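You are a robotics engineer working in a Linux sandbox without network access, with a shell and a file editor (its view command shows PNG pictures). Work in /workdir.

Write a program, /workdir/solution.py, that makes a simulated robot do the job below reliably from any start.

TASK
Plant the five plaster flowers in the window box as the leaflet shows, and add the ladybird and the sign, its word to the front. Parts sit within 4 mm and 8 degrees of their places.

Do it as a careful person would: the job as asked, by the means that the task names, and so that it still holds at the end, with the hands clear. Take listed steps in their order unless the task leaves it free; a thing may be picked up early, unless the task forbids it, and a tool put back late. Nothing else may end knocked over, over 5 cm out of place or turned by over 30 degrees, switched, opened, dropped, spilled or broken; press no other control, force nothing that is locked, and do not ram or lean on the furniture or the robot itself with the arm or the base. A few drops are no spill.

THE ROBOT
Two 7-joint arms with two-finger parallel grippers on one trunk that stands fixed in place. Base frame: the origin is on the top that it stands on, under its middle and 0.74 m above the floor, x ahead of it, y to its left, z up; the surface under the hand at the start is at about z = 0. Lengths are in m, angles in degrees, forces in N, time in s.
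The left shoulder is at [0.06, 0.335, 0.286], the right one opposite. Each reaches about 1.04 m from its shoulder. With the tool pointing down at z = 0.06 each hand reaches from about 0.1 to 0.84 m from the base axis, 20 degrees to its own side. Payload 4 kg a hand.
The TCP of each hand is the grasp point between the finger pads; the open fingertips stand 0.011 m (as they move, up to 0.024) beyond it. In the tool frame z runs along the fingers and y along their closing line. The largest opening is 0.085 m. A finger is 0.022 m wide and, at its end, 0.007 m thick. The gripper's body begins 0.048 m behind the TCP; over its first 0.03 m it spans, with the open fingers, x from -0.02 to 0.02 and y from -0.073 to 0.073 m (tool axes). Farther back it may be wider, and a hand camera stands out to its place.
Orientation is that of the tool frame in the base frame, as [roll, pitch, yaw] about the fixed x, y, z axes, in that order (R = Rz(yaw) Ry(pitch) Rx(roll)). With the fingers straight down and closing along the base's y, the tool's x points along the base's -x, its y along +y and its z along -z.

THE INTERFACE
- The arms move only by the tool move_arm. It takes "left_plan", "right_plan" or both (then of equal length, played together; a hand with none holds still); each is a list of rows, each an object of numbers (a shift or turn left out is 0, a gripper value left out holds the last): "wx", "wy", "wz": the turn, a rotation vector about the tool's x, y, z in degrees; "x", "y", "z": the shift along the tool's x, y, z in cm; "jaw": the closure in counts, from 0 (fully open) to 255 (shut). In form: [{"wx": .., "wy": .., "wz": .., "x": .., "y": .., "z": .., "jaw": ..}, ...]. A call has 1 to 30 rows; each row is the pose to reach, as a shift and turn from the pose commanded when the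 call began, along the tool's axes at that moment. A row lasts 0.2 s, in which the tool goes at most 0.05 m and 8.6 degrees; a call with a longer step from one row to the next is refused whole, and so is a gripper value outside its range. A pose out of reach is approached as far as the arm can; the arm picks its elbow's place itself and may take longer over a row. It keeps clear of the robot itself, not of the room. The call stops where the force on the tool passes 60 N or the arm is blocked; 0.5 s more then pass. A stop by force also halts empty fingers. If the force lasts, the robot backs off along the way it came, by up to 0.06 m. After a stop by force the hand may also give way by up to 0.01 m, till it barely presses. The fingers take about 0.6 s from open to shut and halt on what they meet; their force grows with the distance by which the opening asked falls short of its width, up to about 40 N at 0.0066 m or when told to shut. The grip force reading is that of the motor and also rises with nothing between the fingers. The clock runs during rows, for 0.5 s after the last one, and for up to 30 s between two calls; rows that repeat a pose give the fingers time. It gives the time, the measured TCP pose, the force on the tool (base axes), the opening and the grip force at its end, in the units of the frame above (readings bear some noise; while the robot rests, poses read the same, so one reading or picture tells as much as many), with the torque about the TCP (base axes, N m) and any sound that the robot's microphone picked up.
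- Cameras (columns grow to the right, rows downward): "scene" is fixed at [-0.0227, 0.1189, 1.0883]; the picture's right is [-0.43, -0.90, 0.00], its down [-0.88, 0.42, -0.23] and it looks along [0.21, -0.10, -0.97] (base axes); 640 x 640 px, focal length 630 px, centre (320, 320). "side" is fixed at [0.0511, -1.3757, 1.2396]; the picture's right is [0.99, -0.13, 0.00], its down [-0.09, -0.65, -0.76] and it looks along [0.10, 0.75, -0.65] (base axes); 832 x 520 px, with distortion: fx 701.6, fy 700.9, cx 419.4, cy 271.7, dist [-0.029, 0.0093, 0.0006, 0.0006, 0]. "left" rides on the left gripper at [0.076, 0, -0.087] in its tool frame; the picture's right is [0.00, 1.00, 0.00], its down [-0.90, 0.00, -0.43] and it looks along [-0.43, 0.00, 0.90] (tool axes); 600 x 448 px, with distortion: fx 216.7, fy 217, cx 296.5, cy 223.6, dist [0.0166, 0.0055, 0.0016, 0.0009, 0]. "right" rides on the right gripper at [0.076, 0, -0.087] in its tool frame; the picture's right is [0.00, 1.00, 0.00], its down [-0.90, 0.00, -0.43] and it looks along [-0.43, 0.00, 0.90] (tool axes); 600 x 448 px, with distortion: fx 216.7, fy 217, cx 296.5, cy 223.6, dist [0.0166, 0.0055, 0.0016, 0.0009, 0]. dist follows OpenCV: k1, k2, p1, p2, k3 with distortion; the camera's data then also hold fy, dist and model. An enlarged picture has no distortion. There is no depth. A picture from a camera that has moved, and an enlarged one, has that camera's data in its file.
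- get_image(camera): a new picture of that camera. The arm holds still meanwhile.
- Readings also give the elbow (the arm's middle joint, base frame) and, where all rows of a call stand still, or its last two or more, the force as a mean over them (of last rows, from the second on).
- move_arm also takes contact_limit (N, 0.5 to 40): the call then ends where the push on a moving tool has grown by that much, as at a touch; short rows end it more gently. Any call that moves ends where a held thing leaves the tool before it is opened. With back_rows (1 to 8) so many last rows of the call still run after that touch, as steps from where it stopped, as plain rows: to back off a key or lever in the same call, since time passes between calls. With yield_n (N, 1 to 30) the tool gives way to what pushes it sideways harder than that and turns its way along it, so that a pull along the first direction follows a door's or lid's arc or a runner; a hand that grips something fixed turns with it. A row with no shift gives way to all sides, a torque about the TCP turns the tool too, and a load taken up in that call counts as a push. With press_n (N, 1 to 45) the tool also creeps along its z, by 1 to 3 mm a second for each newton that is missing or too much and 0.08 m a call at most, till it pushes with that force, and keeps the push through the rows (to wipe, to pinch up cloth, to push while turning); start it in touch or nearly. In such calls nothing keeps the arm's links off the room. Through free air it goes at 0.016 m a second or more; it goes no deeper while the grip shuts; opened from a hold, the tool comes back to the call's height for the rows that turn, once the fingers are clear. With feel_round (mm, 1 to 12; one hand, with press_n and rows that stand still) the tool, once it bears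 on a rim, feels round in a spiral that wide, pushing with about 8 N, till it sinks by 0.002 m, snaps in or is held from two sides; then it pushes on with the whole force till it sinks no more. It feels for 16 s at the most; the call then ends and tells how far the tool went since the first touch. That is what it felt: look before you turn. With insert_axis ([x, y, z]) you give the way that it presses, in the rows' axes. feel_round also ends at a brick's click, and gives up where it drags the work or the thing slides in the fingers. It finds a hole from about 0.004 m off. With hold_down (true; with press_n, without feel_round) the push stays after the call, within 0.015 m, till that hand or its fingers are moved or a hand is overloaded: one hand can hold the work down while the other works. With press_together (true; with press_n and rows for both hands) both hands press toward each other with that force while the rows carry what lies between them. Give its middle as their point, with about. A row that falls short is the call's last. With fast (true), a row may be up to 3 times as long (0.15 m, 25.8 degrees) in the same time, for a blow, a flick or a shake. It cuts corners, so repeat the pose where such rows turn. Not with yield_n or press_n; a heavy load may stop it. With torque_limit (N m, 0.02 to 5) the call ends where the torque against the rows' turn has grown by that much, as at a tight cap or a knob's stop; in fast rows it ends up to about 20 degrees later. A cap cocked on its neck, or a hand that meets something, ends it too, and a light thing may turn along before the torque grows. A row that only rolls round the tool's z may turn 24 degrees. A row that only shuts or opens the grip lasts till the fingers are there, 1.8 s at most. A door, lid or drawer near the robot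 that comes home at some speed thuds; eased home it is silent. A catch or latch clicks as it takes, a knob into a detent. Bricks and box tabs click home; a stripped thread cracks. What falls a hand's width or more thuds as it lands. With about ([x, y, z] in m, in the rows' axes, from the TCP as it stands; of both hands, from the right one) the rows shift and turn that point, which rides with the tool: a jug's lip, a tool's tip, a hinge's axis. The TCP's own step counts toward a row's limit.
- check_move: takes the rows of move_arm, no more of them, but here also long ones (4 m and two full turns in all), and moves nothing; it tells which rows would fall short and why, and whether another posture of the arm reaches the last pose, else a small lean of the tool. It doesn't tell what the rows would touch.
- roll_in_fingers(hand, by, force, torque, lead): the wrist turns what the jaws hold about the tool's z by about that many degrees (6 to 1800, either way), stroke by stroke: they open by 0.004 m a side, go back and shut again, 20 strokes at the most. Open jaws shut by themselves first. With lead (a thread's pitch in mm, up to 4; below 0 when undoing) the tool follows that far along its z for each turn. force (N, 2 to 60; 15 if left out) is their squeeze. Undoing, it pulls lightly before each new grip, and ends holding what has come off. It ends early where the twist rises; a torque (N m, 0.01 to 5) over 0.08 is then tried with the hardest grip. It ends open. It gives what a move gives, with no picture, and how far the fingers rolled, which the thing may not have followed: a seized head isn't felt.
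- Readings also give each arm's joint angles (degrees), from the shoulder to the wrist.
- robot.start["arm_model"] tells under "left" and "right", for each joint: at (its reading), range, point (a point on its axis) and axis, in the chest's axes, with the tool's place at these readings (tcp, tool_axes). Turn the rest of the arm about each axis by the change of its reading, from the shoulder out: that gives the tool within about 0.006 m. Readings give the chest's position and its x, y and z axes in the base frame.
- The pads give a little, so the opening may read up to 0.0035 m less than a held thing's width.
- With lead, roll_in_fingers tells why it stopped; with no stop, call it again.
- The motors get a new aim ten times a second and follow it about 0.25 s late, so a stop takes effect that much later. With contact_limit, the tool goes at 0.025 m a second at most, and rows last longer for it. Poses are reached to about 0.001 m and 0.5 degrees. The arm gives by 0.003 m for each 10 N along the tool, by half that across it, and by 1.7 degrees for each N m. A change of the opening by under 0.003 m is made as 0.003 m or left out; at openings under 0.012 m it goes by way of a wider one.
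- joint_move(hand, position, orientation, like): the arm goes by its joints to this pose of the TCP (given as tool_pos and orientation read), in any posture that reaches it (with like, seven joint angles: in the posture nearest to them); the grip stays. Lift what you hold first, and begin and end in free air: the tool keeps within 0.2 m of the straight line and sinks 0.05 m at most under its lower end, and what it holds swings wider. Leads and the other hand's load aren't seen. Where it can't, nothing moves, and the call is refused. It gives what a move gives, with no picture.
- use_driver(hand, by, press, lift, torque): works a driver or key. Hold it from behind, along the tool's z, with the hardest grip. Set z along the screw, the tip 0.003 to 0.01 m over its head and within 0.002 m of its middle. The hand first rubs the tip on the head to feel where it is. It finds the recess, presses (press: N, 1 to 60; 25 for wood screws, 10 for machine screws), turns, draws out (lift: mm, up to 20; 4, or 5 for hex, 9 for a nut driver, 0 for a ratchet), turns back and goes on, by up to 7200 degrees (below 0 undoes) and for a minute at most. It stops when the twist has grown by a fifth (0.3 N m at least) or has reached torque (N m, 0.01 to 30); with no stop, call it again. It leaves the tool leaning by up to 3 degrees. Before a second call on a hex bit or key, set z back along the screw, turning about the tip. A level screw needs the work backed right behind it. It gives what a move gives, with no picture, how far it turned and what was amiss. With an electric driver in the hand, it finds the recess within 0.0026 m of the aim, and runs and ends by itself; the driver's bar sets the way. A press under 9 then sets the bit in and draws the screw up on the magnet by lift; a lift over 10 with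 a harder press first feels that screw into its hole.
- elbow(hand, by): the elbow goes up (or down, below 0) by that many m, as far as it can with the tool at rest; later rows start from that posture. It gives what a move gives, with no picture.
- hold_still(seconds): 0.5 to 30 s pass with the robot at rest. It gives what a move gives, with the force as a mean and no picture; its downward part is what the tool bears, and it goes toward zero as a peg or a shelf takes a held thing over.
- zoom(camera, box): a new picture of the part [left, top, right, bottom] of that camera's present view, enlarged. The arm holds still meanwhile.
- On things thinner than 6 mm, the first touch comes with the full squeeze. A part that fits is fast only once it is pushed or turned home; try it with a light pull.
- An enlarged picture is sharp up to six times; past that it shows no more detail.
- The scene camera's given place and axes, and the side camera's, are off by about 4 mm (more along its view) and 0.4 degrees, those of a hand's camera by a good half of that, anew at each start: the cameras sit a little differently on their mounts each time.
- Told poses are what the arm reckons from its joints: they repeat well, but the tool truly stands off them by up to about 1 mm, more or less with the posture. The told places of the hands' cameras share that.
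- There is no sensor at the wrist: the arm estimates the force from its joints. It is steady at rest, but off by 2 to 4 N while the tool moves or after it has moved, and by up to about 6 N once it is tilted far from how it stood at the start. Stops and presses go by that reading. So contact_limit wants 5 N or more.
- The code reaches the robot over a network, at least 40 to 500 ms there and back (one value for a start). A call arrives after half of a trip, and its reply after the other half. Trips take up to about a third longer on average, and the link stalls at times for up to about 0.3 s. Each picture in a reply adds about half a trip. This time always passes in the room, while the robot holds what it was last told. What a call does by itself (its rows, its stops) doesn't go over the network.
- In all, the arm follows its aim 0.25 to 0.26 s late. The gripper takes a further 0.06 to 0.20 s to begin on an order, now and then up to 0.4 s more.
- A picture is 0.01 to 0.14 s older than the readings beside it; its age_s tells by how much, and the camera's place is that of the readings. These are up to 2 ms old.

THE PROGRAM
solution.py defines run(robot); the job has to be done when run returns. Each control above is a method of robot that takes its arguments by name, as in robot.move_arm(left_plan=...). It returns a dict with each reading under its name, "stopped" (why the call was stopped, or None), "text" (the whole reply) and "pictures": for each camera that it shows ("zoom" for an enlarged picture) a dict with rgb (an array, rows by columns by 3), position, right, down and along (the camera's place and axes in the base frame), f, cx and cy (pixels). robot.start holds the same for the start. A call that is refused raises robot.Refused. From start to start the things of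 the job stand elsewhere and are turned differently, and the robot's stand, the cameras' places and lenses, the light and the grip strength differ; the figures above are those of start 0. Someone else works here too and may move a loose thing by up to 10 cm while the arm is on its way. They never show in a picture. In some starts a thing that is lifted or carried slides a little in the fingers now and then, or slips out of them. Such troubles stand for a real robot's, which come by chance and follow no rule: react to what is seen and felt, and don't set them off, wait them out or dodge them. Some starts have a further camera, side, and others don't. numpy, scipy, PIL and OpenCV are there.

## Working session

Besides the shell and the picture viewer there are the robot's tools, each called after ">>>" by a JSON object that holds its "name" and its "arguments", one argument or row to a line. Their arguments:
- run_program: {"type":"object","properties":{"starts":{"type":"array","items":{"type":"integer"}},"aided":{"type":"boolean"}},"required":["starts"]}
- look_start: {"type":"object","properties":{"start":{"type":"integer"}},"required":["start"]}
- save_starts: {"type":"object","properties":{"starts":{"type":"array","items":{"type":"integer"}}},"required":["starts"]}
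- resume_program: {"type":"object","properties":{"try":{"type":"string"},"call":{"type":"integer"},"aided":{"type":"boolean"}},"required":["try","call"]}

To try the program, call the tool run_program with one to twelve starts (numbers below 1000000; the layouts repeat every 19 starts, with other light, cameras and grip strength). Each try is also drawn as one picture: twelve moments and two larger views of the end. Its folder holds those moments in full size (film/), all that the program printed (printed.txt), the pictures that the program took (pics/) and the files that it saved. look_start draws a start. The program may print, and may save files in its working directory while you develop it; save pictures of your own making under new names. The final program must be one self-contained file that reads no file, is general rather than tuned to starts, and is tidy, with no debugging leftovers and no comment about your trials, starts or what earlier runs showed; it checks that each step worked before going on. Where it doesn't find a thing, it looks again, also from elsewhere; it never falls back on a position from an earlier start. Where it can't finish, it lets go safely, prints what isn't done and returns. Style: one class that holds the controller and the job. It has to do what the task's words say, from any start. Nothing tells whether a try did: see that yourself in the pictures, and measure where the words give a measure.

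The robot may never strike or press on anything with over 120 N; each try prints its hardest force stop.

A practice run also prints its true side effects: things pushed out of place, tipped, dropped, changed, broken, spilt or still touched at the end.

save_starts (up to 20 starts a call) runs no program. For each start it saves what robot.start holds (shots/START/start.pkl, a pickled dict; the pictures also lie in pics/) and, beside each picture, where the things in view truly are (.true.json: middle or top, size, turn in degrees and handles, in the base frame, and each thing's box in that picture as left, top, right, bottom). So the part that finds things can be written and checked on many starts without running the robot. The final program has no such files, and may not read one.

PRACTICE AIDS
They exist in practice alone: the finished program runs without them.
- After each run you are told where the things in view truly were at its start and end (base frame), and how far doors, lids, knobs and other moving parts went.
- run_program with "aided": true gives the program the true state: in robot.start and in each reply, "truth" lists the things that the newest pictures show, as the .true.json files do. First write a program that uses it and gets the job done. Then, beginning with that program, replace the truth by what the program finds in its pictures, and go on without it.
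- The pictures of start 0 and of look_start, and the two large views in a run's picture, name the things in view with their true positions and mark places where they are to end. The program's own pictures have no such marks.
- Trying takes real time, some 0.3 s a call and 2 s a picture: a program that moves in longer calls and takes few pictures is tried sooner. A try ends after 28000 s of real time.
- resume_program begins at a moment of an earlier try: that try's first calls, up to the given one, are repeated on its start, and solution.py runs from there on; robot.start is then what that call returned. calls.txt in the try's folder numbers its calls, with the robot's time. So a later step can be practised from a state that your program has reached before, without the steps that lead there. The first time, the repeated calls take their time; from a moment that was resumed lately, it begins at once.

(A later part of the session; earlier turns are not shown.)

View /workdir/v/a.png

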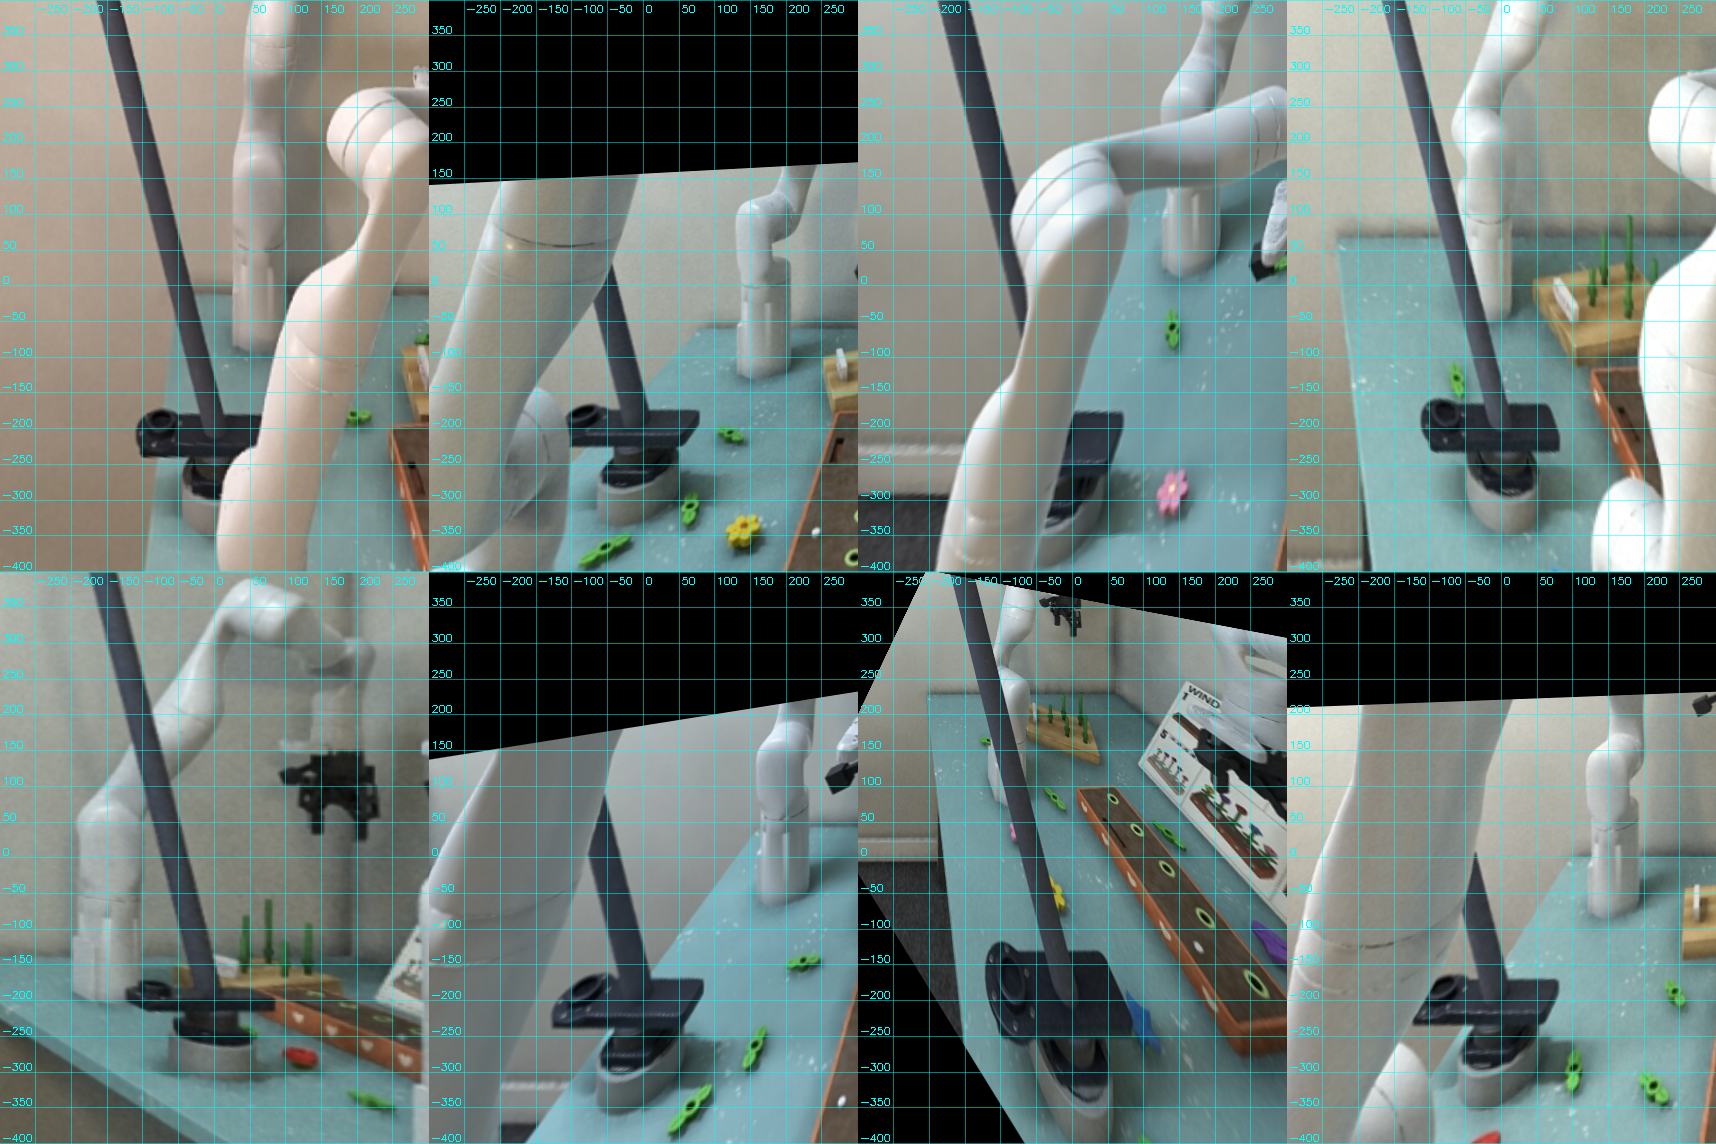

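```bash
cd /workdir && cat src/a_base.py && cat src/b_shapes.py && cat src/c_vision.py
```

```text
"""Plant the plaster window box: ladybird and sign, then stems, leaf pairs and flower heads.

The hand cameras are calibrated on the box's rings. Every part is found by its colour, located by
fitting a solid model to its outline, measured again in the fingers together with its seat, and
checked after it has been let go. Lengths are in metres, except in the models (millimetres).
"""
from types import SimpleNamespace

import cv2
import numpy as np
from scipy.interpolate import CubicSpline
from scipy.ndimage import gaussian_filter1d
from scipy.optimize import least_squares
from scipy.spatial import cKDTree
from scipy.spatial.transform import Rotation

MM = 1e-3
DEG = np.pi / 180
inv, norm = np.linalg.inv, np.linalg.norm


# ---------------------------------------------------------------- frames

def frame(x=0.0, y=0.0, z=0.0, yaw=0.0, pitch=0.0, roll=0.0):
    pose = np.eye(4)
    pose[:3, :3] = Rotation.from_euler('xyz', [roll, pitch, yaw], degrees=True).as_matrix()
    pose[:3, 3] = x, y, z
    return pose


def nudge(change):
    """The frame for a shift and a rotation vector, six numbers in all."""
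    pose = np.eye(4)
    pose[:3, :3] = cv2.Rodrigues(np.array(change[3:6], float))[0]
    pose[:3, 3] = change[:3]
    return pose


def gap(start, end):
    """The shift and rotation vector from one frame to another, in the axes of the first."""
    step = inv(start) @ end
    return np.r_[step[:3, 3], Rotation.from_matrix(step[:3, :3]).as_rotvec()]


def carry(pose, points):
    return np.asarray(points) @ pose[:3, :3].T + pose[:3, 3]


def heading(pose):
    return np.arctan2(pose[1, 0], pose[0, 0]) / DEG


def wrap(angle, period=360):
    return (angle + period / 2) % period - period / 2


# ---------------------------------------------------------------- models

def circle(radius, x=0.0, y=0.0):
    turn = np.arange(24) * 15 * DEG
    return np.c_[x + radius * np.cos(turn), y + radius * np.sin(turn)]


def oblong(length, width, x=0.0, y=0.0):
    return np.array([[1, 1], [-1, 1], [-1, -1], [1, -1]]) * [length / 2, width / 2] + [x, y]


def all_round(values):
    """Values at equal angles, smoothly refined to one every six degrees."""
    values = list(values)
    return CubicSpline(np.linspace(0, 60, len(values) + 1), values + values[:1], bc_type='periodic')(np.arange(60))


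def rosette(radii, fold=1):
    """A smooth outline from radii at equal angles, repeated fold times round the origin."""
    turn = np.arange(60) * 6 * DEG
    return all_round(list(radii) * fold)[:, None] * np.c_[np.cos(turn), np.sin(turn)]


def loft(material, outline, *levels):
    """An outline drawn up through levels, each a height or a (height, scale)."""
    levels = [level if isinstance(level, tuple) else (level, 1) for level in levels]
    return material, MM * np.array([np.c_[outline * scale, np.full(len(outline), z)] for z, scale in levels])


def thicken(rings, axis):
    """Put points between those of a loft, so that none is over 5 mm from the next."""
    rings = np.moveaxis(rings, axis, 0)
    rings = np.concatenate([rings, rings[:1]]) if axis else rings
    rows = [np.linspace(a, b, int(norm(a - b, axis=1).max() / 0.005) + 1, endpoint=False) for a, b in zip(rings, rings[1:])]
    return np.moveaxis(np.concatenate(rows + [rings[-1:]]), 0, axis)


def solid(*pieces):
    """Lofts listed from the bottom up, with points all over their sides."""
    skin = np.vstack([thicken(thicken(rings, 0), 1).reshape(-1, 3) for _, rings in pieces])
    return SimpleNamespace(pieces=pieces, skin=skin, middle=(skin.min(0) + skin.max(0)) / 2)


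# ---------------------------------------------------------------- pictures

# Each material is a stretch in the plane (share of red, share of blue), from light to shade.
COLOURS = {
    'table': (.305, .345, .270, .375), 'white': (.322, .342, .345, .315),
    'soil': (.362, .300, .390, .272), 'wood': (.395, .255, .440, .210),
    'clay': (.450, .240, .540, .165), 'red': (.550, .220, .730, .110),
    'yellow': (.430, .160, .520, .070), 'ring': (.335, .272, .340, .240),
    'green': (.268, .268, .280, .190), 'pink': (.385, .338, .430, .312),
    'purple': (.335, .410, .300, .480), 'blue': (.210, .460, .130, .550)}
TABLE_TINT = np.exp([-0.27, 0.0, 0.01])


def colour_tables():
    """For each material, how surely each of 256 x 256 chromaticities belongs to it."""
    grid = (np.indices((256, 256)).reshape(2, -1).T + 0.5) / 256
    far = {}
    for name, ends in COLOURS.items():
        start, way = np.array(ends[:2]), np.subtract(ends[2:], ends[:2])
        far[name] = norm(grid - start - np.clip((grid - start) @ way / (way @ way), 0, 1)[:, None] * way, axis=1)
    return {name: np.float32(0.5 + 0.5 * np.tanh((np.min([far[o] for o in far if o != name], 0) - far[name]) / 0.016))
            for name in far}


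MEMBERSHIP = colour_tables()


def white_balance(rgb):
    """Channel gains that give the table top its usual tint."""
    hue, saturation, value = cv2.split(cv2.cvtColor(rgb, cv2.COLOR_RGB2HSV))
    table = (hue > 75) & (hue < 105) & (saturation > 30) & (value > 60)
    if table.mean() < 0.03:
        return np.ones(3)
    tint = np.median(rgb[table], axis=0)
    return TABLE_TINT * tint[1] / tint


def make_view(picture, gains, mount):
    """A picture as a pinhole view. mount is the camera's true frame in its told frame."""
    rgb = np.ascontiguousarray(picture['rgb'], np.uint8)
    focal, centre = picture['f'], np.array([picture['cx'], picture['cy']]) - 0.5
    if picture.get('dist') is not None:
        lens = np.array([[focal, 0, centre[0]], [0, picture.get('fy', focal), centre[1]], [0, 0, 1]])
        pinhole = np.array([[focal, 0, centre[0]], [0, focal, centre[1]], [0, 0, 1]])
        rgb = cv2.undistort(rgb, lens, np.array(picture['dist'], float), None, pinhole)
    told = np.eye(4)
    left, _, right = np.linalg.svd(np.array([picture['right'], picture['down'], picture['along']]).T)
    told[:3, :3], told[:3, 3] = left @ right, picture['position']
    light = cv2.GaussianBlur(np.float32(rgb * gains), (0, 0), 0.7) + 4
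    share = np.uint16(255.99 * light / light.sum(2, keepdims=True))
    return SimpleNamespace(rgb=rgb, code=share[..., 0] * 256 + share[..., 2], focal=focal, centre=centre,
                           size=np.array(rgb.shape[1::-1]), told=told, pose=told @ mount)


def likeness(view, colour):
    """How surely each pixel shows that material, from 0 to 1."""
    sure = MEMBERSHIP[colour][view.code]
    if colour in ('white', 'table'):
        sure = sure * np.clip((view.rgb[..., 1] - np.float32(40)) / 20, 0, 1)
    return sure


def pixels(view, local):
    """Where points given in the camera's own frame fall in the picture."""
    return local[..., :2] / np.maximum(local[..., 2:], 1e-3) * view.focal + view.centre


def project(view, points):
    return pixels(view, carry(inv(view.pose), points))


def sight(view, spots):
    """The directions, in the camera's frame, in which these pixels look."""
    flat = (np.asarray(spots, float) - view.centre) / view.focal
    return np.concatenate([flat, np.ones(flat.shape[:-1] + (1,))], -1)


def on_level(view, spots, height):
    ways = sight(view, spots) @ view.pose[:3, :3].T
    return view.pose[:3, 3] + ways * (height - view.pose[2, 3]) / ways[..., 2:]


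def sample(image, spots, outside=0.0):
    spots = np.float32(spots)
    return cv2.remap(image, spots[..., 0], spots[..., 1], cv2.INTER_LINEAR, borderValue=outside)


def draw(view, shape, local, colour, corner, size, scale):
    """The visible area of one material of a solid, in a window of the picture."""
    canvas = np.zeros((int(size[1] * scale), int(size[0] * scale)), np.uint8)
    from_above = inv(local)[2, 3] > shape.middle[2]
    for material, rings in shape.pieces if from_above else shape.pieces[::-1]:
        spots = np.int32(np.round(np.clip((pixels(view, carry(local, rings)) - corner) * scale, -2e4, 2e4) * 16))
        after, value = np.roll(spots, 1, axis=1), int(material == colour)
        for ring in spots:
            cv2.fillPoly(canvas, [ring], value, shift=4)
        for side in np.stack([spots[:-1], after[:-1], after[1:], spots[1:]], 2).reshape(-1, 4, 2):
            cv2.fillConvexPoly(canvas, side, value, shift=4)
    return canvas


def window(view, shape, local, margin):
    """The corner and size of the part of the picture that holds a solid."""
    spots = pixels(view, carry(local, shape.skin))
    low = np.clip(np.floor(spots.min(0) - margin), 0, view.size - 2).astype(int)
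    return low, np.clip(np.ceil(spots.max(0) + margin), low + 2, view.size).astype(int) - low


def border(view, shape, local, colour):
    """Points on the predicted border of a material: pixels, outward normals, places on the solid."""
    corner, size = window(view, shape, local, 4)
    scale = float(np.clip(500 / size.max(), 1, 5))
    canvas = draw(view, shape, local, colour, corner, size, scale)
    spots, normals = [np.zeros((0, 2))], [np.zeros((0, 2))]
    for line in cv2.findContours(canvas, cv2.RETR_LIST, cv2.CHAIN_APPROX_NONE)[0]:
        if len(line) > 20:
            line = line[:, 0].astype(float)
            way = gaussian_filter1d(line, 3, axis=0, order=1, mode='wrap')[::4]
            spots.append(gaussian_filter1d(line, 1.5, axis=0, mode='wrap')[::4] / scale + corner)
            normals.append(way[:, ::-1] * [-1, 1] / (norm(way, axis=1, keepdims=True) + 1e-9))
    spots, normals = np.vstack(spots), np.vstack(normals)
    inside = ((spots > 4) & (spots < view.size - 5)).all(1)
    spots, normals, skin = spots[inside], normals[inside], carry(local, shape.skin)
    depth = skin[cKDTree(pixels(view, skin)).query(spots)[1], 2]
    return spots, normals, carry(inv(local), sight(view, spots) * depth[:, None])


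def find_edges(view, colour, spots, normals, reach):
    """How far along each normal the material really ends (pixels), and whether it ends there at all."""
    steps = np.arange(-2 * int(reach) - 10, 2 * int(reach) + 11) / 2
    lines = spots[:, None] + normals[:, None] * steps[:, None]
    sure = sample(likeness(view, colour), lines)
    slope = norm(gaussian_filter1d(sample(np.float32(view.rgb), lines), 1.5, axis=1, order=1), axis=2)[:, 5:-5]
    drop, steps = np.clip(sure[:, :-10] - sure[:, 10:], 0, 1), steps[5:-5]
    best = (slope * drop * np.exp(-(steps / (reach + 2)) ** 2)).argmax(1)
    weight = (slope * drop) ** 2 * (abs(steps - steps[best, None]) <= 2) + 1e-12
    rows = np.arange(len(spots))
    return weight @ steps / weight.sum(1), (drop[rows, best] > 0.3) & (slope[rows, best] > 1)


def refine(sights, places, spread, reach):
    """Fit numbers to the edges in pictures.

    sights lists (view, solid, material); places(numbers) gives each solid's frame in its camera;
    spread tells how far each number may lie from zero, reach how far off the edges may be at first.
    Returns the numbers and, for each sight, the share of its border that was confirmed.
    """
    spread = np.array(spread, float)
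    scaled, noise = np.zeros(len(spread)), 0.25 * MM
    for reach in np.geomspace(reach, 0.7 * MM, 5):
        marks = []
        for (view, shape, colour), local in zip(sights, places(scaled * spread)):
            spots, normals, anchors = border(view, shape, local, colour)
            grain = carry(local, anchors)[:, 2] / view.focal
            shift, found = np.zeros(0), np.zeros(0, bool)
            if len(spots):
                shift, found = find_edges(view, colour, spots, normals, max(reach / np.median(grain), 1))
            marks.append((view, anchors[found], normals[found], (spots + normals * shift[:, None])[found],
                          grain[found], len(spots)))

        def misses(values):
            return [((pixels(view, carry(local, anchors)) - edges) * normals).sum(1) * grain
                    for (view, anchors, normals, edges, grain, _), local in zip(marks, places(values * spread))]

        for _ in range(3):
            miss = np.concatenate(misses(scaled))
            slopes = np.array([np.concatenate(misses(scaled + step)) - miss for step in np.eye(len(spread)) * 1e-3]) / 1e-3
            weight = 1 / (1 + (miss / max(reach / 3, noise)) ** 2) ** 2 / noise ** 2
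            weight *= min(1, 30 * len(sights) / max(len(miss), 1))
            scaled -= np.linalg.solve((slopes * weight) @ slopes.T + np.eye(len(spread)), (slopes * weight) @ miss + scaled)
    confirmed = [np.sum(abs(miss) < np.maximum(0.6 * MM, mark[4])) / max(mark[5], 1)
                 for miss, mark in zip(misses(scaled), marks)]
    return scaled * spread, confirmed
```

```bash
cd /workdir && cat off.py && cat m1.py && cat xlib.py && cat a2.py | head -40 && cat tab.py && ls runs shots/0 shots/0/pics
```

```text
import pickle,numpy as np,cv2,os
exec(open('src/a_base.py').read()); exec(open('src/b_shapes.py').read()); exec(open('src/c_vision.py').read())
np.set_printoptions(precision=3,suppress=True,linewidth=170)
from grid import grid
def load(run): return pickle.load(open(f'runs/{run}/log.pkl','rb'))
def start(i): return pickle.load(open(f'shots/{i}/start.pkl','rb'))
def gains(i,h): return white_balance(start(i)['pictures'][h]['rgb'])
def toolpose(st,h): return frame(*st[h+'_tool_pos'],*st[h+'_orientation'][::-1])
def overlay(view,items,scale=1):
    im=view.rgb[...,::-1].copy()
    im=cv2.resize(im,None,fx=scale,fy=scale,interpolation=cv2.INTER_CUBIC)
    for shape,T,col in items:
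        sp,n,_=border(view,shape,inv(view.pose)@T,col)
        for p in (sp+.5)*scale-.5: cv2.circle(im,tuple(np.int32(p*16)),12,(255,0,255) if col not in('pink','purple','red') else (0,255,255),-1,cv2.LINE_AA,4)
    return im
def ortho(view,T,size,res):
    X,Y=np.meshgrid(np.arange(-size[0]/2,size[0]/2,res)+res/2,-(np.arange(-size[1]/2,size[1]/2,res)+res/2))
    return sample(view.rgb,project(view,carry(T,np.stack([X,Y,0*X],-1))))[...,::-1].copy()
def ticks(im,size,res,step):
    for a in np.arange(-int(size[0]/2/step),int(size[0]/2/step)+1)*step:
        x=int(round((a+size[0]/2)/res-.5)); im[:,x:x+1]=im[:,x:x+1]//2+np.uint8([127,127,0]); cv2.putText(im,f'{a*1e3:.0f}',(x+2,12),0,0.35,(255,255,0))
    for a in np.arange(-int(size[1]/2/step),int(size[1]/2/step)+1)*step:
        y=int(round((size[1]/2-a)/res-.5)); im[y:y+1]=im[y:y+1]//2+np.uint8([127,127,0]); cv2.putText(im,f'{a*1e3:.0f}',(2,y-2),0,0.35,(255,255,0))
    return im
from off import *
import time
RINGS=solid(*[loft('ring',circle(11.2,x,22),40) for x in range(-120,121,60)],*[loft('soil',circle(6.6,x,22),40) for x in range(-120,121,60)])
def calib(views,T0,shape=RINGS):
    sights=[(v,shape,'ring') for v in views]
    def pl(x): return [inv(v.told@nudge(x[:6]))@T0@nudge([x[6],x[7],0,0,0,x[8]]) for v in views]
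    x,c=refine(sights,pl,[.003]*3+[.005]*3+[.005,.005,.02],0.006)
    return nudge(x[:6]),T0@nudge([x[6],x[7],0,0,0,x[8]]),x,c
out={}
for run,i,h,tag,T0 in (('004_start6',6,'right','cal',frame(.365,.036,0,-91)),('004_start6',6,'right','calz',frame(.365,.036,0,-91)),('005_start14',14,'right','calright',frame(.294,.152,0,-87)),('005_start14',14,'left','calleft',frame(.294,.152,0,-87))):
    L=[l for l in load(run) if l['tag']==tag]
    views=[make_view(l['pic'],gains(i,h),np.eye(4)) for l in L]
    t=time.time(); M,T,x,c=calib(views,T0); print(run,tag,x[:3]*1e3,x[3:6]/DEG,T[:2,3]*1e3,heading(T),np.array(c),time.time()-t)
    out[i,h]=M,T
    if tag=='cal':
        for l in L: print(l['st']['right_tool_pos'],l['st']['right_orientation'])
        for sub in ([0,1,2],[3,4,5],[0,2,4],[0,1,2,3]):
            M,T,x,c=calib([views[k] for k in sub],T0); print('   ',sub,x[:3]*1e3,x[3:6]/DEG,T[:2,3]*1e3,heading(T))
pickle.dump(out,open('cal.pkl','wb'))
import numpy as np, cv2, pickle, time
from scipy.spatial.transform import Rotation as Rot
np.set_printoptions(precision=4,suppress=True,linewidth=160)
def Rz(a): return Rot.from_euler('z',a,degrees=True).as_matrix()
def down(yaw,tilt=0,roll=0):
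    """tool x toward azimuth yaw; tilt>0 swings the fingers toward tool +x"""
    return Rz(yaw)@np.diag([1.,-1,-1])@Rot.from_euler('y',tilt,degrees=True).as_matrix()@Rot.from_euler('x',roll,degrees=True).as_matrix()
CAM=np.array([0.076,0,-0.087])
class X:
    def __init__(s,robot):
        s.r=robot; s.st=robot.start; s.log=[]; s.cam={k:v for k,v in robot.start['pictures'].items()}; s.truth=robot.start.get('truth')
    def pose(s,h):
        return np.array(s.st[h+'_tool_pos']),Rot.from_euler('xyz',s.st[h+'_orientation'],degrees=True).as_matrix()
    def upd(s,r,h,tag=''):
        s.st=r
        extra=[l for l in r['text'].split('\n') if not l.startswith(('left_','right_','chest','time'))and 'joints allow' not in l]
        print(tag,h,'t',r['time'],r[h+'_tool_pos'],r[h+'_orientation'],'q',r[h+'_joint angles'],'e',r[h+'_elbow'],'F',r[h+'_wrist_force'],'w',r[h+'_width'],r[h+'_grasp_force'],extra)
        return r
    def rows(s,h,p,R,jaw=None,step=4.5,hold=2,astep=8):
        p0,R0=s.pose(h)
        if p is None:p=p0
        if R is None:R=R0
        d=R0.T@(np.array(p)-p0)*100; w=Rot.from_matrix(R0.T@R).as_rotvec(degrees=True)
        n=int(max(np.linalg.norm(d)/step,np.linalg.norm(w)/astep))+1
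        rows=[dict(x=d[0]*k/n,y=d[1]*k/n,z=d[2]*k/n,wx=w[0]*k/n,wy=w[1]*k/n,wz=w[2]*k/n) for k in list(range(1,n+1))+[n]*hold]
        if jaw is not None:
            for r in rows:r['jaw']=jaw
        return rows[:30]
    def go(s,h,p=None,R=None,jaw=None,step=4.5,hold=2,**kw):
        return s.upd(s.r.move_arm(**{h+'_plan':s.rows(h,p,R,jaw,step,hold)},**kw),h,'go')
    def jaw(s,h,j):
        return s.upd(s.r.move_arm(**{h+'_plan':[dict(jaw=j)]}),h,'jaw')
    def jm(s,h,p,R,like=None):
        kw={} if like is None else dict(like=[float(v) for v in like])
        try:
            return s.upd(s.r.joint_move(hand=h,position=[float(v) for v in p],orientation=[float(v) for v in Rot.from_matrix(R).as_euler('xyz',degrees=True)],**kw),h,'jm')
        except s.r.Refused as e: print('refused',e)
    def keep(s,pic,tag,h):
        s.log.append(dict(pic=pic,tag=tag,hand=h,st={k:v for k,v in s.st.items() if k not in('pictures','text')}))
        return pic
    def img(s,c,tag=''):
        r=s.r.get_image(camera=c); s.cam[c]=r['pictures'][c]
        return s.keep(r['pictures'][c],tag,c)
    def zoom_at(s,h,P,size,tag=''):
        c=s.cam[h]
        if h in('left','right'):
            p,R=s.pose(h); o=p+R@CAM; M=(R@np.array([[0,1,0],[-.9025,0,-.4307],[-.4307,0,.9025]]).T).T
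        else:
            o=c['position'];M=np.array([c['right'],c['down'],c['along']])
        v=M@(np.array(P)-o); u=v[:2]/v[2]*c['f']+[c['cx'],c['cy']]; k=size/2/v[2]*c['f']*np.linalg.norm(v)/v[2]
        H,W=c['rgb'].shape[:2]
        box=[int(max(0,u[0]-k)),int(max(0,u[1]-k)),int(min(W,u[0]+k)),int(min(H,u[1]+k))]
        r=s.r.zoom(camera=h,box=box); print('zoom',tag,box,r['text'][:12])
        return s.keep(r['pictures']['zoom'],tag,h)
    def thing(s,n,k=0):
        return [t for t in s.truth if t['name'].startswith(n)][k]
    def save(s):
        pickle.dump(s.log,open('log.pkl','wb'))
BASE={'left':np.array([0.06,0.33]),'right':np.array([0.06,-0.33])}
def wrap(a): return (a+180)%360-180
def split(R):
    z=R[:,2]; ax=np.cross([0,0,-1.],z); n=np.linalg.norm(ax)
    sw=ax/n*np.arctan2(n,-z[2]) if n>1e-9 else np.zeros(3)
    xx=Rot.from_rotvec(-sw).apply(R[:,0]); return np.degrees(np.arctan2(xx[1],xx[0])),sw
def azim(h,p,R):
    w=(p-0.3095*R[:,2])[:2]-BASE[h]; return np.degrees(np.arctan2(w[1],w[0]))
def travel(s,h,p,R,jaw=None,hold=3):
    p=np.array(p,float); p0,R0=s.pose(h)
    y0,s0=split(R0); y1,s1=split(R)
    q7=s.st[h+'_joint angles'][6]*(1 if h=='right' else -1)
    a0=azim(h,p0,R0); a1=azim(h,p,R)
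    y0=a0+q7+wrap(y0-a0-q7); y1=a1+wrap(y1-a1)
    n=int(max(np.linalg.norm(p-p0)/0.045,(abs(y1-y0)+np.degrees(np.linalg.norm(s1-s0)))/8))+1
    P=[(p0+(p-p0)*k/n,Rot.from_rotvec(s0+(s1-s0)*k/n).as_matrix()@down(y0+(y1-y0)*k/n)) for k in list(range(1,n+1))]
    while P:
        part,P=P[:21],P[21:]
        if not P: part=part+[part[-1]]*hold
        rows=[]
        for pp,RR in part:
            d=R0.T@(pp-p0)*100; w=Rot.from_matrix(R0.T@RR).as_rotvec(degrees=True)
            rows.append(dict(x=d[0],y=d[1],z=d[2],wx=w[0],wy=w[1],wz=w[2]))
            if jaw is not None: rows[-1]['jaw']=jaw
        s.upd(s.r.move_arm(**{h+'_plan':rows}),h,'tr'); p0,R0=part[-1]
X.travel=travel
def rod(a,t):
    K=np.array([[0,-a[2],a[1]],[a[2],0,-a[0]],[-a[1],a[0],0]]); return np.eye(3)+np.sin(t)*K+(1-np.cos(t))*K@K
def fkm(m,q):
    R=np.eye(3); t=np.array([0,0,0.286]); P=[];A=[]
    for i in range(7):
        p=np.array(m['point'][i]);a=np.array(m['axis'][i],float);a/=np.linalg.norm(a)
        P.append(R@p+t);A.append(R@a); r=rod(a,q[i]-np.radians(m['at'][i])); t=t+R@(p-r@p); R=R@r
    tcp=R@m['tcp']+t; P=np.array(P);A=np.array(A)
    return tcp,R@np.array(m['tool_axes']).T,np.vstack([np.cross(A,tcp-P).T,A.T]),P
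def canon(m,h,p,R):
    sg=1 if h=='right' else -1; az=azim(h,np.array(p),R)
    q=np.radians([sg*az,25,0,110,0,45,sg*wrap(split(R)[0]-az)]); k=[0,1,3,4,5,6]
    for it in range(40):
        t,Rr,Jm,_=fkm(m,q); e=np.r_[p-t,Rot.from_matrix(R@Rr.T).as_rotvec()]; Jm=Jm[:,k]
        d=Jm.T@np.linalg.solve(Jm@Jm.T+1e-5*np.eye(6),e); q[k]+=d/max(1,np.abs(d).max()/0.3)
    return np.degrees(q)
from vis import *
import json,glob
from grid import grid
def truth(i):
    seen={}
    for f in glob.glob(f'shots/{i}/pics/*.true.json'):
        for t in json.load(open(f))['things']: seen[(t['name'],tuple(t['centre']))]=t
    return list(seen.values())
if __name__=='__main__':
    ims=[]
    for i in range(19):
        s=pickle.load(open(f'shots/{i}/start.pkl','rb'))
        v=V(s['pictures']['scene'])
        im=v.ortho([0.3,0.1],-90,(1.3,1.0),0.0025,0).copy()
        for y in np.arange(-0.5,0.8,0.1):
            u=int(260-(y-0.1)/0.0025); cv2.line(im,(u,0),(u,8),(255,0,0)); cv2.putText(im,f'{y:.1f}',(u-12,20),0,0.35,(255,0,0))
        for x in np.arange(-0.1,0.8,0.1):
            u=int(200-(x-0.3)/0.0025); cv2.line(im,(0,u),(8,u),(255,0,0)); cv2.putText(im,f'{x:.1f}',(10,u+4),0,0.35,(255,0,0))
        cv2.putText(im,str(i),(470,390),0,0.8,(255,255,0),2)
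        ims.append(im[...,::-1])
        T=truth(i); L=[t for t in T if t['name']=='long stem'][0]; a=np.radians(L['yaw']); R=np.array([[np.cos(a),np.sin(a)],[-np.sin(a),np.cos(a)]])
        print(i,sorted((t['name'][0],tuple(np.round(R@(np.array(t['centre'])-L['centre'])[:2]*1e3).astype(int).tolist())) for t in T if 'stem' in t['name']),set(t['foot_top_z'][0] for t in T))
    grid(ims[:9],'v/a.png',3); grid(ims[9:18],'v/b.png',3)
import json,glob
names=set()
for i in range(19):
    seen={}
    for f in glob.glob(f'shots/{i}/pics/*.true.json'):
        for t in json.load(open(f))['things']:
            seen[(t['name'],tuple(t['centre']))]=t
            names.add(t['name'])
    print('---',i)
    print('; '.join(f"{k[0].split()[0]} {k[1][0]:.3f},{k[1][1]:.3f} y{t['yaw']:.0f}"+(f" TILT{t['tilt']}" if t['tilt'] else '') for k,t in sorted(seen.items())))
print(names)
runs:
002_start0
003_start14
004_start6
005_start14
006_start14
007_start0
007_start1
007_start14
007_start2
007_start3
007_start4

shots/0:
pics
start.pkl

shots/0/pics:
000_left.json
000_left.png
000_left.true.json
000_right.json
000_right.png
000_right.true.json
000_scene.json
000_scene.png
000_scene.true.json
000_side.json
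000_side.png
000_side.true.json
```

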